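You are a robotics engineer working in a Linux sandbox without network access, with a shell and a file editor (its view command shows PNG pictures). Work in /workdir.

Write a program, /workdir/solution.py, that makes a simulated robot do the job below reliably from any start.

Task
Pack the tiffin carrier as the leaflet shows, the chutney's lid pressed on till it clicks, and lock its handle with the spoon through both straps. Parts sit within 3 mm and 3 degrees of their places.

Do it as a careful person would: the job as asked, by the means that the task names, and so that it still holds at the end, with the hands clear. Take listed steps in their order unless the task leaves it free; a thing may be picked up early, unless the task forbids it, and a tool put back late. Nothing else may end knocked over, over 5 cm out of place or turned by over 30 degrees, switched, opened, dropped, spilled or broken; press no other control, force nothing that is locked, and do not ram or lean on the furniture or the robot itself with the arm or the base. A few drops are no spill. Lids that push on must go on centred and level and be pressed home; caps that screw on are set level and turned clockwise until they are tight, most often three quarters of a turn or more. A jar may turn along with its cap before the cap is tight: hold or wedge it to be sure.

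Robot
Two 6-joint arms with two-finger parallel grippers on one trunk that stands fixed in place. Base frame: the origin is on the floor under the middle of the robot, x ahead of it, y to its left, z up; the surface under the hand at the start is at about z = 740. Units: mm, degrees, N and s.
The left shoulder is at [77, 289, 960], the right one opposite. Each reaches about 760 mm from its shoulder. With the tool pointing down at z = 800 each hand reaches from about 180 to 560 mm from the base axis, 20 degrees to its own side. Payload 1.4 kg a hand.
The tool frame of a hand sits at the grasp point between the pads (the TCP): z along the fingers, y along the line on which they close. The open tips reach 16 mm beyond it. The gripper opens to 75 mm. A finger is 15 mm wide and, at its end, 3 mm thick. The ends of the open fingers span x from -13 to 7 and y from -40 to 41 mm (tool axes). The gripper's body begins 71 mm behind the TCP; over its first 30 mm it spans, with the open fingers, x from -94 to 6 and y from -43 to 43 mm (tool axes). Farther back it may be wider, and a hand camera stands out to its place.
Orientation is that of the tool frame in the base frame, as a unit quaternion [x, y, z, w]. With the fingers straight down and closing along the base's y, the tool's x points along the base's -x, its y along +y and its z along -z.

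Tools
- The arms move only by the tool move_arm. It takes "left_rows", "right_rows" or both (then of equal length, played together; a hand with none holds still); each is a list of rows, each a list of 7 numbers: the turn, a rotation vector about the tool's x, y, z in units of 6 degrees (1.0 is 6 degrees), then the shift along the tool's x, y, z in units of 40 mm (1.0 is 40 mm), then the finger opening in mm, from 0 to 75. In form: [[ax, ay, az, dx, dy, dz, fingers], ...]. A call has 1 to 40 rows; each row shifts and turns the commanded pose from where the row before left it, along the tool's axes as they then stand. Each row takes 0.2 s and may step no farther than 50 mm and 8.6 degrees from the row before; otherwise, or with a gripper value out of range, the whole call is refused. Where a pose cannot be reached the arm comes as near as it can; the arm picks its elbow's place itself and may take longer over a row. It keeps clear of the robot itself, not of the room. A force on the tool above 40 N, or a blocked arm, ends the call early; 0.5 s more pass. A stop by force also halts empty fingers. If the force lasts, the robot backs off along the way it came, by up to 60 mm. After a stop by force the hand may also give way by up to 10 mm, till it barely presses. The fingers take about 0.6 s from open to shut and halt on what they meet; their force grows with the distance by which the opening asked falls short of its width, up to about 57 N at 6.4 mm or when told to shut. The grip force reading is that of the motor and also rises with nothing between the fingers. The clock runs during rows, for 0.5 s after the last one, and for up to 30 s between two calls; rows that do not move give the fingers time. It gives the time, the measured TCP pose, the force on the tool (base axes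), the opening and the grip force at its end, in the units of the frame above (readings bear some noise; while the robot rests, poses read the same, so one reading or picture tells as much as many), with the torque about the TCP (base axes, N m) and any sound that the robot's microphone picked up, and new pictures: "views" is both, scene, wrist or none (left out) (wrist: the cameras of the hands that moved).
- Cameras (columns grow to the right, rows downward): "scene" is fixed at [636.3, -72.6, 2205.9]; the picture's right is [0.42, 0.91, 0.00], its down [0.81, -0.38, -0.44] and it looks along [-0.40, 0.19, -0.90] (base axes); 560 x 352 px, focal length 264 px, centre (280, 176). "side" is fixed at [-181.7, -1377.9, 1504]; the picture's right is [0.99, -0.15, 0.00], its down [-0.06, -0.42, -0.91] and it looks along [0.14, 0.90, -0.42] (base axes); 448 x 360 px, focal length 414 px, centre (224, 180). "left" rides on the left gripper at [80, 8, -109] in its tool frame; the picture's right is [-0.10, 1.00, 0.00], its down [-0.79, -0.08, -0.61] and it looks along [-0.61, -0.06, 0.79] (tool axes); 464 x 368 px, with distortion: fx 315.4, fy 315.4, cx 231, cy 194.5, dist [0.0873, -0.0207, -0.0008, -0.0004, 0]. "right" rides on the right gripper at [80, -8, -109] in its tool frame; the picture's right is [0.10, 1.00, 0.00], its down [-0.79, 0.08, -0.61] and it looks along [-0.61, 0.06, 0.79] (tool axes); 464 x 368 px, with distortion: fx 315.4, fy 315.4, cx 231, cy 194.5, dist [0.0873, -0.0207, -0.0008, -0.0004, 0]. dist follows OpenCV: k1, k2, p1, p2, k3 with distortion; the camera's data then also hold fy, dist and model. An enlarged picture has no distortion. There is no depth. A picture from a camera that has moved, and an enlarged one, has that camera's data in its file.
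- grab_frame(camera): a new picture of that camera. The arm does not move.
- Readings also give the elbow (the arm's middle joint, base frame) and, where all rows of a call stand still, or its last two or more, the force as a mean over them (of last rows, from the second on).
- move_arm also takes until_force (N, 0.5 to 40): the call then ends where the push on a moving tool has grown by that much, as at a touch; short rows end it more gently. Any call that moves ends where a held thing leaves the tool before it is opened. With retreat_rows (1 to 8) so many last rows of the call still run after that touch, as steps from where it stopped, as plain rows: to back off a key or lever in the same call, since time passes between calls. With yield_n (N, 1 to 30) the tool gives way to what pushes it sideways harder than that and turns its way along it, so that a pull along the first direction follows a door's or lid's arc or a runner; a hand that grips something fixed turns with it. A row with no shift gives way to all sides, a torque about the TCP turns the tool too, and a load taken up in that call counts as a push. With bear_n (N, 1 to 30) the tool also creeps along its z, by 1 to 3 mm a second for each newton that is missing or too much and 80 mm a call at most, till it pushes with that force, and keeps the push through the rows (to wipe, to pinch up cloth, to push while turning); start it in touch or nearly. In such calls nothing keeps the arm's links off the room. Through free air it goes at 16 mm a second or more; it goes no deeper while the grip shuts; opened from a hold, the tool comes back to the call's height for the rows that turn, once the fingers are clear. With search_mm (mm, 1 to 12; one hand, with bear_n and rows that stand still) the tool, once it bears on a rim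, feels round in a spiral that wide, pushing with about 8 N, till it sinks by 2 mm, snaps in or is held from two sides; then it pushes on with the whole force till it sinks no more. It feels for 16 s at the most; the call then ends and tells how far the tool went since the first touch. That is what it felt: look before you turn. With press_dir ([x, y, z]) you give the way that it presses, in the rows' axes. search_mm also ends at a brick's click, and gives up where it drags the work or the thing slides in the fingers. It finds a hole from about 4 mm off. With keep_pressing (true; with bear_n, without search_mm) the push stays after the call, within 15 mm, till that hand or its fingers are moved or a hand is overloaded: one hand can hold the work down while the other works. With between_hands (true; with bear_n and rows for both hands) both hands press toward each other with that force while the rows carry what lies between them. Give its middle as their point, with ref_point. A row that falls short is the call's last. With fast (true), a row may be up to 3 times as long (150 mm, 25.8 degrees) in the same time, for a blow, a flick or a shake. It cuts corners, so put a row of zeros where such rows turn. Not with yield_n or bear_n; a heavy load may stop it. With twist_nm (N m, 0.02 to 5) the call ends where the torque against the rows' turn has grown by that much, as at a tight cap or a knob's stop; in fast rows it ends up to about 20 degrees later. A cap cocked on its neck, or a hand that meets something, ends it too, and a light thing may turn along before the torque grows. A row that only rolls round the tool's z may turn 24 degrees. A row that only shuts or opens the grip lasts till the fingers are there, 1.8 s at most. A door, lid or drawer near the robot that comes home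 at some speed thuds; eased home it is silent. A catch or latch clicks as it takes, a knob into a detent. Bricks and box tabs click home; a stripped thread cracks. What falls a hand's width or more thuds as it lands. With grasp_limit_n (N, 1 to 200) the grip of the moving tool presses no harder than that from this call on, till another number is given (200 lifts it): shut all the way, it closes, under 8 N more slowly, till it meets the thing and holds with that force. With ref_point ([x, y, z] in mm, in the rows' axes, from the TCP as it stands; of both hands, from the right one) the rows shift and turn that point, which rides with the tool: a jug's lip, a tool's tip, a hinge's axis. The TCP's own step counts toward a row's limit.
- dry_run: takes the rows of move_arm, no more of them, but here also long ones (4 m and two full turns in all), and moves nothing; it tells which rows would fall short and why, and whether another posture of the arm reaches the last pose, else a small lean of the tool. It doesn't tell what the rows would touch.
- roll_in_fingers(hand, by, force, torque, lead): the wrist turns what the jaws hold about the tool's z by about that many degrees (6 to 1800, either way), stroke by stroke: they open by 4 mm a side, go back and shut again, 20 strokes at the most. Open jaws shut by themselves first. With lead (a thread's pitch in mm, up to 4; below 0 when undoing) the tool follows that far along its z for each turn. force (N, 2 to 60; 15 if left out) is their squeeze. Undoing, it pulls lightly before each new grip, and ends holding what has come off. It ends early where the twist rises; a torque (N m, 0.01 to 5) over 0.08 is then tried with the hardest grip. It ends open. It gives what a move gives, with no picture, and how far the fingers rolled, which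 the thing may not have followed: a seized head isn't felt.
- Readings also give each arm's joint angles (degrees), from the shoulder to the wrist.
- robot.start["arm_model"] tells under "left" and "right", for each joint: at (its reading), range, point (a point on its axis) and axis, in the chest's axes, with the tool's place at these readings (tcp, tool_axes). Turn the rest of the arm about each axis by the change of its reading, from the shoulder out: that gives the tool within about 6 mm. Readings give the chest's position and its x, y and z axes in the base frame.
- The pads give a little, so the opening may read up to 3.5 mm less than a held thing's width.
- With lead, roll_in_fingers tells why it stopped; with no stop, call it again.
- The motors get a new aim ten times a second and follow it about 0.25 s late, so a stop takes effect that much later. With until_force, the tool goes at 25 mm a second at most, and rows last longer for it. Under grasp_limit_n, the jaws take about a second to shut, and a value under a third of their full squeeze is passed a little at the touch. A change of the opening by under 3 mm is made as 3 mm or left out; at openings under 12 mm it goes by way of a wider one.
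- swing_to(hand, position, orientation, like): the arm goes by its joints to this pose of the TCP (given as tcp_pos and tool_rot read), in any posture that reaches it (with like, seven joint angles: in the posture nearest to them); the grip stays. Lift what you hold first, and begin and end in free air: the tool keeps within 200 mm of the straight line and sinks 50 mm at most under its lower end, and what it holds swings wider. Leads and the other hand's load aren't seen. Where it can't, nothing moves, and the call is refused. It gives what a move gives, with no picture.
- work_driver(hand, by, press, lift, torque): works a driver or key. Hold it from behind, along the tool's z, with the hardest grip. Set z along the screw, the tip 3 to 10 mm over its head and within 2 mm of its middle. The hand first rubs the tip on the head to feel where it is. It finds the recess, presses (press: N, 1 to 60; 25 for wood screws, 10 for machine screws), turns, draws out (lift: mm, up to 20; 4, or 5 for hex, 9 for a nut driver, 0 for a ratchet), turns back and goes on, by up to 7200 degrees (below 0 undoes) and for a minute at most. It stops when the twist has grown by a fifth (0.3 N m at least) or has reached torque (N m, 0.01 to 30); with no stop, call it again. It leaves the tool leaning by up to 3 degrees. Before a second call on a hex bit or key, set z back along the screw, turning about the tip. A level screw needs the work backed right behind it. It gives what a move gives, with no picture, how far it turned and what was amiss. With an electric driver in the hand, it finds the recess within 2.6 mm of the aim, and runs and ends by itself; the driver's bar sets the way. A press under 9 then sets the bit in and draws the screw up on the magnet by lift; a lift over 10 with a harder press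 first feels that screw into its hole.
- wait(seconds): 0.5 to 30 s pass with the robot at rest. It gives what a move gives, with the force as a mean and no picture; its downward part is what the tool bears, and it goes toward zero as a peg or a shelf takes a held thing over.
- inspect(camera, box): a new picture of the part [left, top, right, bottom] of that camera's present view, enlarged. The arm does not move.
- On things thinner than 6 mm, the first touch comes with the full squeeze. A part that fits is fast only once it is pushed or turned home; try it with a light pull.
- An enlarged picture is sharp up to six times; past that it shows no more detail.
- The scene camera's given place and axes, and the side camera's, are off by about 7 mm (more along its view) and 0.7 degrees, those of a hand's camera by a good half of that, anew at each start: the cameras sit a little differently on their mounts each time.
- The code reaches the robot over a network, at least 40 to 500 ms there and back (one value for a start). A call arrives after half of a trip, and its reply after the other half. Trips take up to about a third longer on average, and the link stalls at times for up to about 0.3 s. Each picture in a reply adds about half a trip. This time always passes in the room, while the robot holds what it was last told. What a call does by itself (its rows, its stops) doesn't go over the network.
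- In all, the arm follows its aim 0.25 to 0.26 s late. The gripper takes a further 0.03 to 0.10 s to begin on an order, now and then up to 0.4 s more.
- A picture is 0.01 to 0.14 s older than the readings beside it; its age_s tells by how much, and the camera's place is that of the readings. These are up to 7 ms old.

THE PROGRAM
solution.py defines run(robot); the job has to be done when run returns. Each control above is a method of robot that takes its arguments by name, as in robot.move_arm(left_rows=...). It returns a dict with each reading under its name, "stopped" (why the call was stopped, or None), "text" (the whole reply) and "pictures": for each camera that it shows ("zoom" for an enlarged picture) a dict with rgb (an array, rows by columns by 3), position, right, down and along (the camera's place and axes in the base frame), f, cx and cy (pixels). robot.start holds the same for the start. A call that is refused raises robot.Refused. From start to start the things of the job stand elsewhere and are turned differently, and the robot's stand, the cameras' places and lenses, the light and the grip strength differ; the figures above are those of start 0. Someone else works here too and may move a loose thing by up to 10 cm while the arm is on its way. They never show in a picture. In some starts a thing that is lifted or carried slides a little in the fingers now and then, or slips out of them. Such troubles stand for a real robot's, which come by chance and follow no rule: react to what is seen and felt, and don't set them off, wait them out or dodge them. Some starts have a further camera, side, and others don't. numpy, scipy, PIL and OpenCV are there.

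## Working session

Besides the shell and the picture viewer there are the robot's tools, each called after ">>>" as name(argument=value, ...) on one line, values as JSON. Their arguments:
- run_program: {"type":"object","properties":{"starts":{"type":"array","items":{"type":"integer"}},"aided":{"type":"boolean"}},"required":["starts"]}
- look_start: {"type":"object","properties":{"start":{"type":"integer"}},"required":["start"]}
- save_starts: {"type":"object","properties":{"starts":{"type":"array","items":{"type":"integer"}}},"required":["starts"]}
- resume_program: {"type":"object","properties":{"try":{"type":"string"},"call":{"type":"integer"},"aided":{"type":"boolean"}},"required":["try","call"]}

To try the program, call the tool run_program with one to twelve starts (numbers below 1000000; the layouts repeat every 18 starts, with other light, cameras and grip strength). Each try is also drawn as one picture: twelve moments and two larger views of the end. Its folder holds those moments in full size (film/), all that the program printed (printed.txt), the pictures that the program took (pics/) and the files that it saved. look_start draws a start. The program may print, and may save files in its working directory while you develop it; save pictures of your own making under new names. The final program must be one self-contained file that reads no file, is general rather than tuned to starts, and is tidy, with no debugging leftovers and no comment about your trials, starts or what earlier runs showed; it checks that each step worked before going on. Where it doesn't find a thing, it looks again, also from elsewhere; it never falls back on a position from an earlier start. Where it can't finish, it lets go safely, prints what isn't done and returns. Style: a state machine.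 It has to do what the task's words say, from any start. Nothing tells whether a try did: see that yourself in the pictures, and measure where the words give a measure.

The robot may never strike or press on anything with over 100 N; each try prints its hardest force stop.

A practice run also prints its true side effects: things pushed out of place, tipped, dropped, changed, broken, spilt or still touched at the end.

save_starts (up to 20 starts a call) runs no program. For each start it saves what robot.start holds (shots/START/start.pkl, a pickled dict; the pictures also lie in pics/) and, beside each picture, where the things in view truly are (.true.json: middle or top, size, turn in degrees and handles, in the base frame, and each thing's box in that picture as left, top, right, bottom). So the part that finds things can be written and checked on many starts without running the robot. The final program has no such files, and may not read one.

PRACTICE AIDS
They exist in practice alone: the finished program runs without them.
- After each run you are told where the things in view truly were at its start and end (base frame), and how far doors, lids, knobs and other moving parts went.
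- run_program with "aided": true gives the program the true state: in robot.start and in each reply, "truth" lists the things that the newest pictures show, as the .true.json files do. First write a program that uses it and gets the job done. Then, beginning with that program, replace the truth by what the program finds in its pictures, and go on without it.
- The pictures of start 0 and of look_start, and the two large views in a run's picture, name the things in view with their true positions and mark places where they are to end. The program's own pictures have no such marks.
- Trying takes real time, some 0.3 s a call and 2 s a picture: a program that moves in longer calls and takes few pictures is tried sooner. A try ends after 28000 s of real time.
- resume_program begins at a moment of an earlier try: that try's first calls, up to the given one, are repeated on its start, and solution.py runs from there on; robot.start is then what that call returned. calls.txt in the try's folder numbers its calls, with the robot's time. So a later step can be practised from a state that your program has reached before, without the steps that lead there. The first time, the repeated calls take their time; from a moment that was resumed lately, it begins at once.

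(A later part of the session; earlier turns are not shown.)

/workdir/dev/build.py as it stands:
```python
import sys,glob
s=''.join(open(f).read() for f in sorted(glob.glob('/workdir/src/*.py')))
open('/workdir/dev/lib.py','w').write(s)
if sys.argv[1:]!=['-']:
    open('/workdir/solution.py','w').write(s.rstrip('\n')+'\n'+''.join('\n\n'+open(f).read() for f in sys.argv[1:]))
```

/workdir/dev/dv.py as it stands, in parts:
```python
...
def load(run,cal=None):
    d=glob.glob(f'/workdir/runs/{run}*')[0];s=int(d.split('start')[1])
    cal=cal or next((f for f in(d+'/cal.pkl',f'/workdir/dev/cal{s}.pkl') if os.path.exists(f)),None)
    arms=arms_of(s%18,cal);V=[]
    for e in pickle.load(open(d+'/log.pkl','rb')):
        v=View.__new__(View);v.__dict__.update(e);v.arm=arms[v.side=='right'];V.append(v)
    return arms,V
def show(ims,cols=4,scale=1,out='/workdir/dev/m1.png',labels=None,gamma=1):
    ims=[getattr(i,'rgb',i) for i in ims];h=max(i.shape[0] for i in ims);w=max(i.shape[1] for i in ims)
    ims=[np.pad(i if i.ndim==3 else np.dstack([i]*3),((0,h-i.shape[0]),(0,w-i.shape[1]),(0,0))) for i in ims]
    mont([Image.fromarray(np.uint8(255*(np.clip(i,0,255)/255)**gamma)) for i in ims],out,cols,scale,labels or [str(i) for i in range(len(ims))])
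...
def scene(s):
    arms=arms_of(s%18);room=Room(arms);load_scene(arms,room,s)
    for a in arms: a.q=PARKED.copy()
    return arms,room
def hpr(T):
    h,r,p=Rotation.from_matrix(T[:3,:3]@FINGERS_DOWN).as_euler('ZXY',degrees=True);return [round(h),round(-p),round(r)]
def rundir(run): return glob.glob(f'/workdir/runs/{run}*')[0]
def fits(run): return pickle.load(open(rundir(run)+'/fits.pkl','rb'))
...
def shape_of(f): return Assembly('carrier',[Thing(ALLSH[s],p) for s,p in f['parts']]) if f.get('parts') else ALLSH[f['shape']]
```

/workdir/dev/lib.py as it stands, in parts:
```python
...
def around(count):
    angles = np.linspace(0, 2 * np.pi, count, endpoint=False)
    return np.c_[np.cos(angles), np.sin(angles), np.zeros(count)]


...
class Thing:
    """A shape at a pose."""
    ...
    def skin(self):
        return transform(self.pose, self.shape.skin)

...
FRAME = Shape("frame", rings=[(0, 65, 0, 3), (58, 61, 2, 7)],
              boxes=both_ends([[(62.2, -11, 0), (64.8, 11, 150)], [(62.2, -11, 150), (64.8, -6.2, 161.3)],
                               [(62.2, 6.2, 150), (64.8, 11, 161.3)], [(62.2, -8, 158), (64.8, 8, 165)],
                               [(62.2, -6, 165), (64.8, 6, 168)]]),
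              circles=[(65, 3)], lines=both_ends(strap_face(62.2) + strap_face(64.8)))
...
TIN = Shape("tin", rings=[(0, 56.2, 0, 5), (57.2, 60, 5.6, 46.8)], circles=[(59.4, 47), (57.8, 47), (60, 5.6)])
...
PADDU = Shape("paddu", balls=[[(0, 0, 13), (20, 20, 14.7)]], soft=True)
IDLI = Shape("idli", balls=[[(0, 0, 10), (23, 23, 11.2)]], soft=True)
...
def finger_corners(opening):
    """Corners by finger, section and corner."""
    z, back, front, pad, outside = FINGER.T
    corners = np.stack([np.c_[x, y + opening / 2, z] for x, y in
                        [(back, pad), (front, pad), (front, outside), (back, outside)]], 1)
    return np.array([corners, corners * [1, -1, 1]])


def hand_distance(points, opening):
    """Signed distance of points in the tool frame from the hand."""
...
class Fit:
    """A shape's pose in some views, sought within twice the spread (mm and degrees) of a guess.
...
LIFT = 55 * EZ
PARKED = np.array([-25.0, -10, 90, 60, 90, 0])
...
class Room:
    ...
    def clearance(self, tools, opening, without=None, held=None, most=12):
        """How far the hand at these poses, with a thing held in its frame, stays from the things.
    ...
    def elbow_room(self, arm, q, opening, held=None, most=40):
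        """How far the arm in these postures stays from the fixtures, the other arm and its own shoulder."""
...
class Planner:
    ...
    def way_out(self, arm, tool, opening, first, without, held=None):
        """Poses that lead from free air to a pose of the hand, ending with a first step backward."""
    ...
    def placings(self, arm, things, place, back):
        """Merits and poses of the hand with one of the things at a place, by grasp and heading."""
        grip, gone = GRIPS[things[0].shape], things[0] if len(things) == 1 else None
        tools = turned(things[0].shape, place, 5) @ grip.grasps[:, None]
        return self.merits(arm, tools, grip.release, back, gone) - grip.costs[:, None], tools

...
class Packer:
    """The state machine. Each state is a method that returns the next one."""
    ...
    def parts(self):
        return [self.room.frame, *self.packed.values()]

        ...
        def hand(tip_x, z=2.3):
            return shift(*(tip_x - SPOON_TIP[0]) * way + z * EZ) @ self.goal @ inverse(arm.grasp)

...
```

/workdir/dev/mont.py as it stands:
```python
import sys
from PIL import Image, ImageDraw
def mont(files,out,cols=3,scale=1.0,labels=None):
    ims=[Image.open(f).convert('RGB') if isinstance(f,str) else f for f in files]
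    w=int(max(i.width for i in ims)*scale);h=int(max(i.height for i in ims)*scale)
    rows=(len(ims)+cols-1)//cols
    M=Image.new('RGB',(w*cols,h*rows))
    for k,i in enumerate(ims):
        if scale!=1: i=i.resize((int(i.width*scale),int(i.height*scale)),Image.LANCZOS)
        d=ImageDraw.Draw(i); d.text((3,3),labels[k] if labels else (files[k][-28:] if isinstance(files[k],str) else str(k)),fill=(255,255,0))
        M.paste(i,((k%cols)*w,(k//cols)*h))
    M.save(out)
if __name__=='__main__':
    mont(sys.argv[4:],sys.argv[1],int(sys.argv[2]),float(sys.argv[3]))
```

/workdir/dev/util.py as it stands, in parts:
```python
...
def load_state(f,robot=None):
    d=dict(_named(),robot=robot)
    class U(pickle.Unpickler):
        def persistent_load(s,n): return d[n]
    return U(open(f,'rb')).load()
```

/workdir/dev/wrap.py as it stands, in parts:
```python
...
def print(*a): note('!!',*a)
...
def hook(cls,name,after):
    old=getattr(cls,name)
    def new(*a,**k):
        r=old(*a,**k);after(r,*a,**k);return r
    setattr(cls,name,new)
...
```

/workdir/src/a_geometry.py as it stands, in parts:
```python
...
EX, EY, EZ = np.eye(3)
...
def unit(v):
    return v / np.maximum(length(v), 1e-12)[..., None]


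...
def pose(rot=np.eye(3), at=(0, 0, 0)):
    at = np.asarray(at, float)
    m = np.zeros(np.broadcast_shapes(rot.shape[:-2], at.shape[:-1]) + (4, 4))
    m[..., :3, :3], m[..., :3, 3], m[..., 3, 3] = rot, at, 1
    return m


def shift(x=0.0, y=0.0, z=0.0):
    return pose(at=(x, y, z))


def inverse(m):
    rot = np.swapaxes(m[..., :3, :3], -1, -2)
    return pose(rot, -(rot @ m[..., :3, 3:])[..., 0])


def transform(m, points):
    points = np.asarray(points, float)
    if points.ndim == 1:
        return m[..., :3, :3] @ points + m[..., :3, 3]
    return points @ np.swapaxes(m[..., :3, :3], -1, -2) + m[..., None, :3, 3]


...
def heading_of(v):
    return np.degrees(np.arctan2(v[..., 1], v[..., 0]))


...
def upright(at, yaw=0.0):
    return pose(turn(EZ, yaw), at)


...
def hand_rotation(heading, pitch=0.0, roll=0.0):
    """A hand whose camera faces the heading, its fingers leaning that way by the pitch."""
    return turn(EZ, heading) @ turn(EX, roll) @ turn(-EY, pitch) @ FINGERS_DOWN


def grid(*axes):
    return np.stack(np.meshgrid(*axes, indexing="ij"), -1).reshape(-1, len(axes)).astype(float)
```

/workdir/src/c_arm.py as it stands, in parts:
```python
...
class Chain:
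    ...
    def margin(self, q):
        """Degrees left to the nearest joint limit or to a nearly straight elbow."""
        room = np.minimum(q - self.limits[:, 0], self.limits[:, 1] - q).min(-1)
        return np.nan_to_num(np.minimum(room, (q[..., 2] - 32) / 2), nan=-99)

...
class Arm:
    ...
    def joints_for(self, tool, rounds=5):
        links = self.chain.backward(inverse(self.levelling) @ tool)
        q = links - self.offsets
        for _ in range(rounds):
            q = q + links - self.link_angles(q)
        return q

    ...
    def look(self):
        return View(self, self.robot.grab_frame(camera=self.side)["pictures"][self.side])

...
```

```bash
cd /workdir/dev; export OMP_NUM_THREADS=1 OPENBLAS_NUM_THREADS=1; cat > t17.py <<'E'
from dv import *
arms,V=load('022');F=fits('022')
f=F[21];sh=shape_of(f);FR=f['guess']
T=upright((FR@sh.parts[1].pose)[:3,3],heading_of(FR[:3,0]))
for vs,n in(([5],0),([6],0),([5,6],0),([10],0),([11],0),([12],1),([13],1),([12,13],1),([17],1),([18],1),([19],2),([20],2),([19,20],2)):
    W=[V[i] for i in vs]
    for v in W:
        t=Fit(TIN,T,[v],[2,2,1.2,0,0,0],[Thing(FRAME,FR)]);v.pose=T@inverse(t.pose)@v.pose
    g=Fit(FRAME,FR,W,[1,1,.1,0,0,1.5],[Thing(TIN,T)])
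    print(vs,'tin sup %.2f'%t.support,'frame',transform(inverse(T),g.pose[:3,3])[:2],'%.1f sup %.2f'%(heading_of(g.pose[:3,0]),g.support),g.doubt[[0,1,5]],end=' ')
    for x in(-22.9,22.9)[:n]:
        P=T@shift(x,-22.6,5)
        p=Fit(PADDU,P,W,[2,2,.1 if len(W)==1 else 1,0,0,0],[Thing(TIN,T),Thing(FRAME,FR)]);print(transform(inverse(P),p.pose[:3,3]),'%.2f'%p.support,end=' ')
    print()
E
python3 t17.py
```

```text
[5] tin sup 0.98 frame [ 1.44 -0.15] -76.9 sup 0.98 [0.14 0.22 0.13] 
[6] tin sup 0.98 frame [ 1.03 -0.46] -77.1 sup 0.94 [0.29 0.19 0.31] 
[5, 6] tin sup 0.98 frame [ 1.11 -0.22] -76.9 sup 0.97 [0.16 0.16 0.16] 
[10] tin sup 0.82 frame [ 0.43 -0.1 ] -77.6 sup 0.95 [0.13 0.14 0.27] 
[11] tin sup 0.90 frame [ 1.13 -0.65] -76.7 sup 0.98 [0.14 0.15 0.32] 
[12] tin sup 0.97 frame [ 0.58 -0.25] -77.4 sup 0.95 [0.16 0.11 0.33] [ 0.97 -1.92 -0.01] 1.00 
[13] tin sup 0.98 frame [ 1.79 -0.22] -77.0 sup 0.98 [0.11 0.19 0.09] [ 1.46 -1.92  0.  ] 1.00 
[12, 13] tin sup 0.98 frame [ 0.84 -0.3 ] -76.9 sup 0.95 [0.11 0.11 0.1 ] [ 1.09 -2.13  0.52] 1.00 
[17] tin sup 0.86 frame [ 0.84 -0.38] -77.1 sup 0.96 [0.13 0.09 0.2 ] [ 1.06 -1.73 -0.01] 1.00 
[18] tin sup 0.93 frame [ 0.68 -0.48] -77.2 sup 0.98 [0.14 0.15 0.28] [ 1.26 -2.39 -0.01] 0.95 
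[19] tin sup 0.97 frame [-0.82  0.25] -77.1 sup 0.94 [0.15 0.09 0.37] [-7.98  0.75 -0.  ] 1.00 [ 1.21 -1.49 -0.01] 1.00 
[20] tin sup 0.97 frame [-0.21 -0.02] -76.6 sup 0.93 [0.18 0.11 0.24] [1.2  4.22 0.  ] 0.64 [ 1.29 -0.76 -0.01] 1.00 
[19, 20] tin sup 0.97 frame [-0.37  0.16] -76.6 sup 0.92 [0.14 0.09 0.25] [-7.7   1.23 -0.32] 1.00 [ 1.35 -0.93 -0.64] 1.00 
```

```bash
cd /workdir; cat > dev/cfg.json <<'E'
{"resume":["022",146],"upto":3,"setbacks":0,"exec":"hook(Arm,'send',lambda r,a,*x,**k:a.look());Packer.choose=lambda s:None"}
E
python3 dev/build.py dev/util.py dev/e9.py dev/wrap.py; sed -n 144,148p runs/022_start0/calls.txt | cut -c1-150
```

```text
144 269.5 s move_arm
145 271.5 s move_arm
146 271.6 s grab_frame
147 273.1 s move_arm
148 274.3 s move_arm
```

>>> resume_program(try="022_start0", call=146)

```text
start 0: the program ran to its end; ended at 314 s after 38 calls; force stops 0; side effects: none; picture: runs/023_start0/film.png
truly, at the start (base frame, mm): carrier frame middle [400.0, 45.0, 824.0], turned -77.0 degrees; tiffin tin middle [242.0, 222.0, 763.0], turned 77.0 degrees; tiffin tin middle [258.0, 403.0, 763.0], turned 105.0 degrees; tiffin tin middle [424.0, 420.0, 763.0], turned 96.0 degrees; shallow tiffin lid middle [396.0, 254.0, 748.0], turned 90.0 degrees; fried paddu dumpling middle [223.0, -103.0, 757.0], turned -90.0 degrees; fried paddu dumpling middle [301.0, -208.0, 757.0], turned -8.0 degrees; fried paddu dumpling middle [393.0, -349.0, 753.0], turned -135.0 degrees; fried paddu dumpling middle [550.0, -273.0, 753.0], turned 15.0 degrees; small idli middle [297.0, -79.0, 754.0], turned 14.0 degrees; small idli middle [204.0, -273.0, 754.0], turned 3.0 degrees; small idli middle [391.0, -93.0, 754.0], turned -115.0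 degrees; boondi laddu middle [376.0, -195.0, 759.0], turned 169.0 degrees; boondi laddu middle [503.0, -190.0, 755.0], turned 53.0 degrees; chutney cup middle [225.0, 79.0, 754.0], turned 62.0 degrees; carrier handle middle [558.0, 207.0, 763.0], turned 84.0 degrees
truly, at the end (base frame, mm): carrier frame middle [400.0, 45.0, 824.0], turned -77.0 degrees; tiffin tin middle [242.0, 222.0, 763.0], turned 77.0 degrees; tiffin tin middle [400.0, 44.0, 767.0], turned -83.0 degrees; tiffin tin middle [424.0, 420.0, 763.0], turned 96.0 degrees; shallow tiffin lid middle [396.0, 254.0, 748.0], turned 90.0 degrees; fried paddu dumpling middle [382.0, 16.0, 761.0], turned -13.0 degrees; fried paddu dumpling middle [370.0, 63.0, 761.0], turned 6.0 degrees; fried paddu dumpling middle [393.0, -349.0, 753.0], turned -135.0 degrees; fried paddu dumpling middle [550.0, -273.0, 753.0], turned 15.0 degrees; small idli middle [297.0, -79.0, 754.0], turned 14.0 degrees; small idli middle [204.0, -273.0, 754.0], turned 3.0 degrees; small idli middle [391.0, -93.0, 754.0], turned -115.0 degrees; boondi laddu middle [376.0, -195.0, 759.0], turned 169.0 degrees; boondi laddu middle [503.0, -190.0, 755.0], turned 53.0 degrees; chutney cup middle [225.0, 79.0, 754.0], turned 62.0 degrees; carrier handle middle [558.0, 207.0, 763.0], turned 84.0 degrees
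```

```bash
cd /workdir/dev; export OMP_NUM_THREADS=1 OPENBLAS_NUM_THREADS=1; cut -c1-130 ../runs/023_start0/trace.txt; cat > t17.py <<'E'
from dv import *
F=fits('022');arms,V=load('023')
f=F[21];sh=shape_of(f);FR=f['guess']
T=upright((FR@sh.parts[1].pose)[:3,3],heading_of(FR[:3,0]))
for i,v in enumerate(V):
    W=[v]
    t=Fit(TIN,T,[v],[2,2,1.2,0,0,0],[Thing(FRAME,FR)]);v.pose=T@inverse(t.pose)@v.pose;v.hand=T@inverse(t.pose)@v.hand
    print(i,v.call+146,v.width,transform(inverse(T),v.hand[:3,3]),'tin',transform(inverse(T),t.pose[:3,3]),'sup %.2f'%t.support,end=' ')
    for x in(-22.9,22.9):
        P=T@shift(x,-22.6,5)
        p=Fit(PADDU,P,W,[2,2,.1 if len(W)==1 else 1,0,0,0],[Thing(TIN,T),Thing(FRAME,FR)]);print(transform(inverse(P),p.pose[:3,3])[:2],'%.2f'%p.support,end=' ')
    print()
show(V[4:12],4,.75)
E
python3 t17.py
```

```text
146 -- lower 0
152 settle 0.4 l [381.5 19.2 818.3] [0.3 0 0.1 0.4 0.1 0.2] F [-1.3 1.1 -1.2]
156 settle 0.8 l [381.7 19.1 799.4] [-0.4 0.2 0.7 0.1 -0.2 0.1] F [3.1 -1.7 0.9]
160 settle 0.7 l [381.5 19.2 780.3] [0.2 -0.5 0.4 -0.1 -0.1 -0.1] F [-1.6 0.9 0.3]
160 settle 0.7 l [381.5 19.2 780.3] [0.2 -0.5 0.4 -0.1 -0.1 -0.1] F [-1.6 0.9 0.3]
166 settle 1.0 l [381.5 19.2 770.3] [0.4 -0.5 0.7 -0.1 -0.1 -0.1] F [-1.6 0.1 0.4]
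168 fingers l (42.5,) 43.0 0.1
170 settle 1.2 l [381.9 18.6 798.2] [-0.8 0.1 0.9 0 0 -0.] F [-0.7 0.2 -1.9]
172 settle 1.5 l [381.9 18.6 825.3] [-0.1 -0.8 -1.3 0 0.1 -0.] F [-0.7 1.2 -2.9]
176 -- check 1
178 fingers l (75,) 75.1 0.1
184 F0 carrier [17] [400.6 44 740.] d [-0.6 -0.9 0.5 0 0 3.4] sup 0.84 seen 0.41 [0.3 0.1 0.3 0 0 0.6]
184 F1 carrier [19] [400.5 44.6 741.9] d [0 0.6 1.9 0 0 -0.2] sup 0.87 seen 0.55 [0.2 0.1 0.4 0 0 0.6]
184 F2 paddu [17, 19] [383.3 16.5 747.9] d [-2.7 0.8 -1 0 0 0.] sup 1.00 seen 1.70 [0.1 0.1 0.2 0 0 0.]
184 F3 paddu [17, 19] [370.9 63.9 748.4] d [0.2 4.6 0 0 0 0.] sup 1.00 seen 1.58 [0.1 0.1 0.2 0 0 0.]
184 == PLACED [-0.9 -2.1 -0.2] t0.0 [1]
184 -- <lambda> 3
0 148 32.9 [ 21.44 -26.55  71.54] tin [0.18 0.16 1.08] sup 0.93 [ 1.19 -2.5 ] 0.98 [-5.22 -2.8 ] 0.50 
1 150 32.9 [ 19.43 -27.86  72.56] tin [0.02 0.55 1.42] sup 0.94 [ 1.27 -2.52] 1.00 [ 3.15 -0.94] 0.57 
2 152 32.9 [ 21.87 -25.84  74.87] tin [0.23 0.45 1.22] sup 0.95 [ 1.28 -2.49] 0.98 [-4.84 -2.44] 0.59 
3 154 32.9 [ 22.62 -25.09  56.73] tin [-0.12 -0.03  1.44] sup 0.94 [ 1.18 -2.73] 1.00 [-4.95 -0.03] 0.79 
4 156 32.9 [ 21.45 -26.15  56.03] tin [0.04 0.07 1.33] sup 0.97 [ 1.11 -2.66] 1.00 [-0.82 -2.88] 0.68 
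5 158 32.9 [ 22.86 -25.58  37.94] tin [-0.08  0.37  1.45] sup 0.96 [ 1.48 -2.7 ] 0.93 [ 1.39 -2.97] 0.57 
6 160 32.9 [ 22.58 -25.91  37.07] tin [0.07 0.28 1.39] sup 0.97 [ 1.51 -2.63] 0.93 [-3.45 -0.54] 0.37 
7 162 32.9 [ 22.92 -25.55  28.06] tin [-0.1   0.38  1.2 ] sup 0.94 [ 1.62 -2.65] 0.95 [ 1.98 -0.26] 0.94 
8 164 32.9 [ 22.71 -25.71  27.54] tin [-0.09  0.36  1.2 ] sup 0.97 [ 1.63 -2.61] 1.00 [ 1.74 -0.96] 0.88 
9 166 32.9 [ 22.63 -25.84  27.33] tin [-0.05  0.44  1.28] sup 0.96 [ 1.65 -2.57] 0.95 [ 1.84 -1.09] 0.88 
10 168 43.0 [ 21.17 -25.37  27.34] tin [ 1.41 -0.02  1.29] sup 0.99 [-1.19 -3.09] 0.93 [ 1.03 -2.18] 0.93 
11 170 43.0 [ 20.69 -25.97  55.25] tin [ 1.32 -0.17  1.52] sup 0.98 [-1.95 -3.25] 0.91 [ 1.01 -1.54] 1.00 
12 172 43.0 [ 21.59 -25.46  80.47] tin [ 1.36 -0.64  0.88] sup 0.97 [-2.07 -2.94] 0.96 [ 1.25 -1.22] 1.00 
13 174 43.0 [ 21.8  -25.41  81.97] tin [ 1.44 -0.57  1.01] sup 0.97 [-2.09 -2.9 ] 1.00 [ 1.24 -1.22] 1.00 
14 176 43.0 [ 18.8  -23.73 149.82] tin [ 1.3  -0.52 -0.12] sup 0.99 [-2.22 -2.35] 0.93 [ 1.43 -1.07] 0.97 
15 178 75.1 [ 18.97 -23.9  150.01] tin [ 1.38 -0.27  0.33] sup 0.96 [-2.15 -2.64] 0.95 [ 1.45 -1.38] 1.00 
16 180 75.1 [  6.86 -71.95 140.11] tin [ 0.9  -1.52  1.16] sup 0.99 [-2.86 -2.45] 1.00 [ 0.53 -1.26] 1.00 
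17 181 75.1 [  6.97 -72.65 140.48] tin [ 0.8  -0.83  0.79] sup 0.98 [-2.63 -2.76] 1.00 [ 0.78 -1.62] 0.98 
18 183 75.1 [-68.61  49.15 202.1 ] tin [ 0.29 -1.15  0.92] sup 1.00 [-2.29 -2.64] 1.00 [ 0.85 -0.83] 0.95 
19 184 75.1 [-68.88  49.18 202.05] tin [ 0.7  -1.38  1.43] sup 0.97 [-2.21 -2.12] 1.00 [ 0.95 -0.92] 1.00 
```

```bash
cd /workdir/dev; export OMP_NUM_THREADS=1 OPENBLAS_NUM_THREADS=1; cat > t17.py <<'E'
from dv import *
F=fits('022');arms,V=load('023')
f=F[21];sh=shape_of(f);FR=f['guess']
T=upright((FR@sh.parts[1].pose)[:3,3],heading_of(FR[:3,0]))
g=unit(np.random.default_rng(0).normal(size=(20000,3)))*[20,20,14.7]+[0,0,13]
rim=transform(T,57.2*around(720)+46.3*EZ)
for i in(8,9,10,11):
    v=V[i]
    t=Fit(TIN,T,[v],[2,2,1.2,0,0,0],[Thing(FRAME,FR)]);v.pose=T@inverse(t.pose)@v.pose;v.hand=T@inverse(t.pose)@v.hand
    p=Fit(PADDU,T@shift(-22.9,-24,5),[v],[2,2,.1,0,0,0],[Thing(TIN,T),Thing(FRAME,FR)])
    H=V[min(i,10)].hand
    for n,pts in(('rim',rim),('nb',transform(p.pose,g)),('frame',transform(FR,FRAME.skin))):
        l=transform(inverse(H),pts);d=hand_distance(l,43);print(i,n,'%.1f'%d.min(),l[d.argmin()],end=' | ')
    print()
show([cv2.resize(V[i].rgb[60:300,80:380],None,fx=2,fy=2,interpolation=cv2.INTER_CUBIC) for i in (9,10)],2,gamma=.7)
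E
python3 t17.py; cat t10.py
```

```text
8 rim -1.0 [  5.95 -28.8  -13.92] | 8 nb -1.1 [-4.24 25.08  1.41] | 8 frame 4.9 [-10.68 -52.65 -58.05] | 
9 rim -1.1 [  5.81 -28.92 -14.14] | 9 nb -1.3 [-4.36 24.95  1.23] | 9 frame 5.0 [-10.83 -52.73 -58.28] | 
10 rim -0.0 [  6.81 -30.02 -13.93] | 10 nb 0.1 [-3.32 26.41  0.98] | 10 frame 6.3 [-10.25 -54.12 -58.02] | 
11 rim -0.0 [  6.81 -30.02 -13.93] | 11 nb 0.8 [-3.42 27.13  0.86] | 11 frame 6.3 [-10.25 -54.12 -58.02] | 
from dv import *
ST=[(TIN,0,0,3)]+[(PADDU,x,y,4.5) for y in(-22.6,22.6) for x in(-23.4,23.4)]+[(TIN,0,0,45)]+[(IDLI,x,y,46.5) for x,y in((-26,-15),(26,-15),(0,29.7))]+[(TIN,0,0,87),(CUP,0,18,88.5),(LADDU,-24,-24,88.5),(LADDU,24,-24,88.5),(CAP,0,18,108),(LID,0,0,129),(HANDLE,0,0,146)]
for s in map(int,sys.argv[1:]):
    arms,room=scene(s);P=Planner(room);F=room.things[0].pose
    if F[1,0]>0: F=F@upright([0,0,0],180.)
    done=[];o=f'{s}: ';t0=time.time()
    for sh,*p in ST:
        for hop in range(3):
            m,direct=P.plan([t for t in room.things if t.shape is sh and t not in done],F@shift(*p),178-p[2] if sh in(LID,HANDLE,TIN) else 35 if sh is CAP else 55,hop<2)
            if not m: o+=sh.name+' NONE; ';break
            m.thing.pose=m.to_place[-1]@inverse(m.grasp)
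            o+='%s%s %s %s m%.1f c%.1f; '%('' if direct else '~',sh.name[:4],m.arm.side[0],','.join(map(str,hpr(m.to_place[-1]))),m.merit,room.clearance(m.to_place[-1][None],GRIPS[sh].release,m.thing)[0])
            if direct and sh not in(TIN,LID,PADDU) and m.merit>-3: o=o[:o.rindex(sh.name[:4])]
            if direct: done.append(m.thing);break
    print(o,round(time.time()-t0))
```

```bash
cd /workdir/dev; export OMP_NUM_THREADS=1 OPENBLAS_NUM_THREADS=1; cat ../src/a_geometry.py | sed -n 1,200p | grep -A8 "def hand_rotation"; cat > t18.py <<'E'
from dv import *
arms,room=scene(0);print(arms[0].chain.limits.T)
rng=np.random.default_rng(0)
def ballpts(sh): 
    u=unit(rng.normal(size=(500,3)));u[:,2]=abs(u[:,2])*1.2-.2;return unit(u)*sh.balls[0][1]+sh.balls[0][0]
def study(sh,z0,xy,nbs,opening):
    straps=grid([-62.2,62.2],np.linspace(-11,11,8),np.arange(z0+42,168,3))
    rim=np.vstack([57.2*around(200)+(z0+41.3)*EZ,59.3*around(100)+(z0+42)*EZ])
    nb=np.vstack([ballpts(sh)+[*n,z0] for n in nbs]+[np.zeros((1,3))-999])
    A=grid(np.arange(-180,180,10),np.arange(-20,46,5),np.arange(-15,16,5))
    print(sh.name,xy,nbs)
    for depth,drop,xo in((5.5,0,-2.2),(4,0,2),(4,4,2),(4,4,-2),(4,8,2),(4,8,-2)):
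        T=pose(hand_rotation(*A.T),np.array([*xy,z0+sh.balls[0][0][2]+drop]))@shift(-xo,0,depth-16)
        I=inverse(T);g=hand_distance(transform(I,rim),opening).min(1);ok=np.flatnonzero(g>-2)
        G=np.array([g[ok]]+[hand_distance(transform(I[ok],p),opening).min(1) for p in(straps,nb)]);m=G.min(0);a=A[ok]
        o=''
        for sel in(abs(a[:,0])<=40,(abs(a[:,0])<=40)&(a[:,1]>=0),(abs(a[:,0])>40)&(abs(a[:,0])<=110),abs(a[:,0])>110):
            i=np.argmax(np.where(sel,m,-99));o+='%18s %-20s'%(a[i].astype(int).tolist(),np.round(G[:,i],1).tolist())
        print(' ',depth,drop,xo,o)
study(PADDU,8,(22.9,-22.6),[(-22.9,-22.6)],42)
study(PADDU,8,(22.9,22.6),[(-22.9,-22.6),(22.9,-22.6),(-22.9,22.6)],42)
study(IDLI,50,(25.7,-14.8),[(-25.7,-14.8)],48)
study(IDLI,50,(0,29.7),[(25.7,-14.8),(-25.7,-14.8)],48)
E
python3 t18.py | tr -s ' ' | sed 's/, /,/g'
```

```text
def hand_rotation(heading, pitch=0.0, roll=0.0):
    """A hand whose camera faces the heading, its fingers leaning that way by the pitch."""
    return turn(EZ, heading) @ turn(EX, roll) @ turn(-EY, pitch) @ FINGERS_DOWN


def grid(*axes):
    return np.stack(np.meshgrid(*axes, indexing="ij"), -1).reshape(-1, len(axes)).astype(float)


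[[-148. -88. 2. -88. 2. -118.]
 [ 173. 118. 175. 88. 178. 118.]]
paddu (22.9,-22.6) [(-22.9,-22.6)]
 5.5 0 -2.2 [40,35,15] [2.7,4.6,6.0] [40,35,15] [2.7,4.6,6.0] [50,40,15] [2.5,11.1,2.6] [-150,-10,-15] [2.2,2.3,5.9] 
 4 0 2 [40,40,15] [2.6,10.2,9.3] [40,40,15] [2.6,10.2,9.3] [50,40,15] [2.4,8.9,6.7] [-150,-5,-15] [2.0,6.1,5.5] 
 4 4 2 [-30,45,-15] [6.2,1.6,12.7] [-30,45,-15] [6.2,1.6,12.7] [-50,30,10] [2.4,2.2,3.6] [-150,-5,-15] [0.8,6.3,8.3] 
 4 4 -2 [-20,40,-15] [8.9,2.4,12.5] [-20,40,-15] [8.9,2.4,12.5] [90,-15,-10] [4.1,3.2,1.5] [130,-15,5] [7.3,0.9,1.7] 
 4 8 2 [-30,45,-15] [9.5,1.3,15.5] [-30,45,-15] [9.5,1.3,15.5] [-60,30,10] [4.6,3.5,3.2] [130,-10,5] [10.5,1.3,3.2] 
 4 8 -2 [-20,40,-15] [8.6,2.2,15.3] [-20,40,-15] [8.6,2.2,15.3] [-50,25,10] [3.9,4.2,3.1] [120,-15,0] [7.4,2.2,2.7] 
paddu (22.9,22.6) [(-22.9,-22.6),(22.9,-22.6),(-22.9,22.6)]
 5.5 0 -2.2 [-40,35,-15] [2.7,4.6,5.6] [-40,35,-15] [2.7,4.6,5.6] [-50,40,-15] [2.5,11.1,2.7] [150,-10,15] [2.2,2.3,2.2] 
 4 0 2 [-40,40,-15] [2.6,10.2,6.0] [-40,40,-15] [2.6,10.2,6.0] [-50,40,-15] [2.4,8.9,6.8] [150,-5,15] [2.0,6.1,4.6] 
 4 4 2 [-40,35,-15] [1.5,2.3,7.6] [-40,35,-15] [1.5,2.3,7.6] [50,30,-10] [2.4,2.2,3.1] [150,-5,15] [0.8,6.3,5.4] 
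 4 4 -2 [-40,35,-15] [1.5,5.3,8.4] [-40,35,-15] [1.5,5.3,8.4] [90,45,-10] [3.2,3.2,1.5] [150,-10,15] [0.8,2.4,3.6] 
 4 8 2 [-40,35,-15] [0.3,2.1,10.1] [-40,35,-15] [0.3,2.1,10.1] [60,30,-10] [4.6,3.5,3.2] [-160,10,0] [1.6,1.2,2.2] 
 4 8 -2 [-40,35,-15] [0.3,5.2,10.5] [-40,35,-15] [0.3,5.2,10.5] [50,25,-10] [3.9,4.2,2.8] [-120,-15,0] [7.4,2.2,2.2] 
idli (25.7,-14.8) [(-25.7,-14.8)]
 5.5 0 -2.2 [40,40,15] [2.8,9.9,7.7] [40,40,15] [2.8,9.9,7.7] [50,40,15] [3.9,6.2,4.7] [-120,0,-15] [4.7,11.3,4.5] 
 4 0 2 [-20,40,-10] [5.5,2.9,16.1] [-20,40,-10] [5.5,2.9,16.1] [60,45,15] [4.0,11.7,6.1] [-130,-5,-15] [4.2,16.8,4.5] 
 4 4 2 [-20,40,-10] [8.2,3.0,18.8] [-20,40,-10] [8.2,3.0,18.8] [-110,-5,-15] [3.2,13.8,3.2] [-180,10,15] [5.2,6.4,20.8] 
 4 4 -2 [-20,40,-10] [6.3,3.0,14.9] [-20,40,-10] [6.3,3.0,14.9] [-110,-15,-15] [3.1,15.6,4.9] [-120,-15,-15] [3.4,20.9,6.3] 
 4 8 2 [-20,40,-15] [6.3,8.5,22.7] [-20,40,-15] [6.3,8.5,22.7] [-50,25,15] [3.0,3.3,6.3] [-180,10,15] [5.5,6.4,20.6] 
 4 8 -2 [-20,40,-15] [4.1,5.6,18.8] [-20,40,-15] [4.1,5.6,18.8] [-50,25,15] [5.2,2.6,3.1] [-180,5,15] [3.9,2.8,23.2] 
idli (0,29.7) [(25.7,-14.8),(-25.7,-14.8)]
 5.5 0 -2.2 [10,25,-15] [4.3,7.5,3.2] [10,25,-15] [4.3,7.5,3.2] [90,35,0] [7.3,11.6,7.7] [170,25,15] [4.3,7.5,3.2] 
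 4 0 2 [0,25,-15] [4.5,6.9,4.8] [0,25,-15] [4.5,6.9,4.8] [90,45,0] [9.7,11.6,8.6] [-180,25,15] [4.5,6.9,4.7] 
 4 4 2 [0,25,-15] [3.2,10.5,7.4] [0,25,-15] [3.2,10.5,7.4] [90,45,0] [10.7,11.6,11.5] [-180,25,15] [3.2,10.5,7.5] 
 4 4 -2 [0,25,-15] [3.2,6.6,4.4] [0,25,-15] [3.2,6.6,4.4] [90,40,0] [10.8,11.6,9.0] [-180,25,15] [3.2,6.6,4.4] 
 4 8 2 [0,25,-15] [2.0,12.0,9.7] [0,25,-15] [2.0,12.0,9.7] [90,45,0] [10.8,11.6,14.4] [-180,25,15] [2.0,12.0,9.8] 
 4 8 -2 [0,25,-15] [2.0,8.0,6.4] [0,25,-15] [2.0,8.0,6.4] [90,40,0] [11.3,11.6,11.7] [-180,25,15] [2.0,8.0,6.6] 
```

```bash
cd /workdir/dev; export OMP_NUM_THREADS=1 OPENBLAS_NUM_THREADS=1; cat > t19.py <<'E'
from dv import *
p,n=load_state(rundir('022')+'/state0119_choose.pkl');room=p.room
for a in p.arms: a.q=PARKED.copy()
place=p.place(2);loose=[t for t in room.things if t.shape is PADDU and t not in p.parts()]
for a in p.arms:
    m,T=p.planner.placings(a,loose,place,LIFT)
    for i in np.argsort(-m,axis=None)[:6]:
        t=T.reshape(-1,4,4)[i];q=a.joints_for(t);print(a.side,hpr(t),'%.1f'%m.flat[i],room.clearance(t[None],42.5),q.round(),a.chain.margin(q).round(),bool(p.planner.way_out(a,t,42.5,LIFT,None)))
    t=place@pose(hand_rotation(40.,35.,15.),(0,0,13))@shift(2.2,0,-10.5);q=a.joints_for(t);print(hpr(t),q.round(),room.clearance(t[None],42.5),room.elbow_room(a,q[None],42.5))
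E
python3 t19.py
```

```text
left [-106, 45, -15] -8.7 [1.17] [ 28.  53.  83.  48.  44. -74.] 25.0 False
left [19, 0, -10] -9.1 [0.77] [35. 45. 92. 35. 85. 54.] 30.0 True
left [14, -10, -10] -9.1 [0.8] [32. 53. 78. 49. 77. 45.] 23.0 True
left [19, -5, -10] -9.2 [0.77] [33. 48. 87. 40. 80. 52.] 27.0 True
left [14, -5, -10] -9.2 [0.76] [33. 49. 84. 43. 80. 47.] 26.0 True
left [19, -10, -10] -9.2 [0.78] [32. 52. 81. 46. 77. 50.] 25.0 True
[-36, 35, 15] [ 49.  34. 120.  -7. 110.   3.] [-2.78] [40.]
right [19, 5, -10] -9.9 [0.55] [ 46.  64.  54.  65. 102.  25.] 11.0 True
right [139, 10, 0] -99.0 [-10.39] [ 45.  54.  73.  56.  81. -95.] 21.0 False
right [-96, 10, 0] -99.0 [-16.87] [ 43.  54.  73.  64.  97. 139.] -21.0 False
right [159, 10, 0] -99.0 [-4.45] [  45.   54.   73.   60.   81. -115.] 3.0 True
right [-106, 10, 0] -99.0 [-13.31] [ 43.  55.  72.  65.  96. 149.] -31.0 False
right [-111, 10, 0] -99.0 [-10.91] [ 43.  55.  72.  65.  95. 154.] -36.0 False
[-36, 35, 15] [ 52.  43. 100.  24. 125.  87.] [-2.78] [40.]
```

```bash
cd /workdir/dev; export OMP_NUM_THREADS=1 OPENBLAS_NUM_THREADS=1; cat >> t19.py <<'E'
for th in room.things:
    l=transform(inverse(t),th.skin);d=hand_distance(l,42.5)
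    if d.min()<8: print(th.shape.name,d.min(),l[d.argmin()],transform(inverse(room.frame.pose),th.skin[d.argmin()]))
E
python3 t19.py | tail -3; cat > t18.py <<'E'
from dv import *
rng=np.random.default_rng(0)
def ballpts(sh): 
    u=unit(rng.normal(size=(400,3)));u[:,2]=abs(u[:,2])*1.3-.3;return unit(u)*sh.balls[0][1]+sh.balls[0][0]
def study(sh,z0,xy,nbs,opening,R,opts):
    straps=grid([-64.8,-62.2,62.2,64.8],np.linspace(-11,11,5),np.arange(z0+42,168,3))
    rim=np.vstack([57.2*around(160)+(z0+41.3)*EZ,59.3*around(80)+(z0+42)*EZ]+[57.2*around(60)+(z0+h)*EZ for h in(8,20,30)])
    nb=np.vstack([ballpts(sh)+[*n,z0] for n in nbs]+[np.zeros((1,3))-999])
    A=grid(np.arange(-30,211,10),np.arange(-20,51,5),np.arange(-R,R+1,5))
    print(sh.name,xy,nbs)
    for depth,drop,xo in opts:
        T=pose(hand_rotation(*A.T),np.array([*xy,z0+sh.balls[0][0][2]+drop]))@shift(-xo,0,depth-16)
        I=inverse(T);g=hand_distance(transform(I,rim),opening).min(1);ok=np.flatnonzero((g>-1)&(transform(T,finger_corners(opening+8).reshape(-1,3))[...,2].min(1)-drop>z0+1.5))
        G=np.array([g[ok]]+[hand_distance(transform(I[ok],p),opening).min(1) for p in(straps,nb)]);m=G.min(0);a=A[ok]-[90,0,0]
        o=''
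        for h in range(-100,101,40):
            i=np.argmax(np.where(abs(a[:,0]-h)<=20,m,-99));o+='%s=%.1f '%(a[i].astype(int).tolist(),m[i])
        print(' ',depth,drop,xo,o)
O=((5.5,0,-2.2),(4,0,2),(4,4,2),(4,4,-3),(4,8,0))
if sys.argv[1]=='p':
  study(PADDU,8,(22.9,-22.6),[(-22.9,-22.6)],42,20,O)
  study(PADDU,8,(22.9,22.6),[(-22.9,-22.6),(22.9,-22.6),(-22.9,22.6)],42,20,O)
else:
  study(IDLI,50,(25.7,-14.8),[(-25.7,-14.8)],48,15,O)
  study(IDLI,50,(0,29.7),[(25.7,-14.8),(-25.7,-14.8)],48,15,O)
  study(PADDU,8,(22.9,-22.6),[(-22.9,-22.6),(22.9,22.6),(-22.9,22.6)],42,20,O)
E
python3 t18.py p > o1.txt & python3 t18.py i > o2.txt; wait; cat o1.txt o2.txt | tr -s ' ' | sed 's/, /,/g'
```

```text
frame 4.829973268135566 [-97.3   12.41 -59.47] [ 62.2  -11.   132.35]
tin -2.781852265375619 [ -1.21 -24.03  -7.95] [ 30.97 -50.27  28.92]
paddu 6.495514789231435 [12.97 24.39  1.66] [ -6.43 -15.19  25.98]
paddu (22.9,-22.6) [(-22.9,-22.6)]
 5.5 0 -2.2 [-110,30,-5]=-10.8 [-120,20,-5]=-18.8 [0,-10,-10]=-0.1 [0,-10,-10]=-0.1 [40,-10,5]=-0.4 [80,0,5]=-10.4 
 4 0 2 [-120,50,-10]=-3.6 [-70,30,-10]=-3.1 [0,-10,-10]=0.1 [0,-10,-10]=0.1 [70,10,0]=-0.8 [120,15,10]=-6.1 
 4 4 2 [-80,35,-5]=-1.9 [-60,35,-10]=-1.4 [0,-15,-10]=1.5 [0,-15,-10]=1.5 [40,-10,5]=0.3 [80,5,0]=-2.8 
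 4 4 -3 [-80,30,-5]=-2.2 [-80,30,-5]=-2.2 [0,-5,-10]=1.5 [0,-5,-10]=1.5 [40,-15,5]=0.9 [120,-5,10]=-7.0 
 4 8 0 [-80,35,0]=-0.9 [-70,35,-5]=-0.3 [0,-15,-10]=2.9 [0,-15,-10]=2.9 [40,-10,5]=1.3 [80,10,0]=-0.8 
paddu (22.9,22.6) [(-22.9,-22.6),(22.9,-22.6),(-22.9,22.6)]
 5.5 0 -2.2 [-80,30,5]=-11.3 [-40,30,-5]=-1.8 [-10,30,-5]=-0.5 [0,30,-5]=-2.6 [80,5,-10]=-11.5 [120,5,-5]=-4.8 
 4 0 2 [-110,30,10]=-3.1 [-40,30,-10]=1.0 [-40,30,-10]=1.0 [0,50,-10]=0.5 [50,10,-10]=-0.9 [110,10,0]=-0.8 
 4 4 2 [-120,35,10]=-1.4 [-40,30,-10]=2.2 [-40,30,-10]=2.2 [0,50,-10]=1.6 [50,10,-10]=-0.3 [110,10,0]=0.1 
 4 4 -3 [-100,30,5]=-2.2 [-40,35,-5]=-1.1 [-10,35,-5]=0.6 [40,10,-10]=-0.7 [50,5,-10]=-0.5 [120,5,-5]=-4.1 
 4 8 0 [-110,35,5]=-0.3 [-40,25,-10]=2.6 [-30,20,-10]=2.7 [0,35,-10]=2.5 [40,5,-15]=-0.1 [110,10,0]=0.2 
idli (25.7,-14.8) [(-25.7,-14.8)]
 5.5 0 -2.2 [-120,20,0]=-16.9 [-120,20,0]=-16.9 [-120,20,0]=-16.9 [40,-10,0]=-0.2 [40,-10,0]=-0.2 [90,0,5]=-3.9 
 4 0 2 [-120,45,0]=-2.3 [-70,35,-5]=-0.9 [-120,25,0]=-11.7 [40,-5,5]=-0.1 [80,10,5]=1.2 [80,10,5]=1.2 
 4 4 2 [-120,45,-5]=-0.4 [-70,35,-5]=-0.4 [0,0,-5]=-7.2 [40,-5,5]=1.4 [80,10,5]=2.4 [80,10,5]=2.4 
 4 4 -3 [-100,25,0]=-8.5 [-120,15,0]=-16.8 [-120,15,0]=-16.8 [40,-15,0]=0.7 [80,5,5]=1.1 [80,5,5]=1.1 
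 4 8 0 [-80,40,0]=0.6 [-80,40,0]=0.6 [0,0,-5]=-7.2 [40,-10,5]=3.2 [40,-10,5]=3.2 [80,10,5]=2.3 
idli (0,29.7) [(25.7,-14.8),(-25.7,-14.8)]
 5.5 0 -2.2 [0,20,0]=-0.3 [0,20,0]=-0.3 [0,20,0]=-0.3 [0,20,0]=-0.3 [0,20,0]=-0.3 [0,20,0]=-0.3 
 4 0 2 [-50,35,5]=-6.7 [-40,35,5]=-4.0 [0,45,0]=8.6 [0,45,0]=8.6 [40,35,-5]=-4.0 [-50,35,5]=-6.7 
 4 4 2 [-50,35,5]=-6.3 [-40,30,5]=-2.2 [0,45,0]=9.9 [0,45,0]=9.9 [40,30,-5]=-2.2 [-50,35,5]=-6.3 
 4 4 -3 [-40,30,0]=-7.4 [-40,30,0]=-7.4 [0,30,0]=7.1 [0,30,0]=7.1 [40,30,0]=-7.4 [-40,30,0]=-7.4 
 4 8 0 [-120,5,5]=-16.8 [-40,35,0]=-8.2 [0,45,0]=11.0 [0,45,0]=11.0 [40,35,0]=-8.2 [120,5,-5]=-16.8 
paddu (22.9,-22.6) [(-22.9,-22.6),(22.9,22.6),(-22.9,22.6)]
 5.5 0 -2.2 [-110,30,-5]=-10.8 [-120,20,-5]=-18.8 [0,0,-10]=-0.1 [0,0,-10]=-0.1 [40,-10,5]=-1.7 [80,0,5]=-10.4 
 4 0 2 [-120,50,-10]=-3.6 [-70,30,-10]=-3.1 [0,5,-10]=0.1 [0,5,-10]=0.1 [70,10,0]=-0.8 [120,15,10]=-6.1 
 4 4 2 [-80,35,-5]=-1.9 [-60,35,-10]=-1.4 [0,5,-10]=1.5 [0,5,-10]=1.5 [70,10,0]=0.1 [80,5,0]=-2.8 
 4 4 -3 [-80,30,-5]=-2.2 [-80,30,-5]=-2.2 [0,-5,-10]=1.5 [0,-5,-10]=1.5 [40,-15,5]=0.0 [120,-5,10]=-7.0 
 4 8 0 [-80,35,0]=-0.9 [-70,35,-5]=-0.3 [0,-5,-10]=2.9 [0,-5,-10]=2.9 [40,-10,5]=1.3 [80,10,0]=-0.8 
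```

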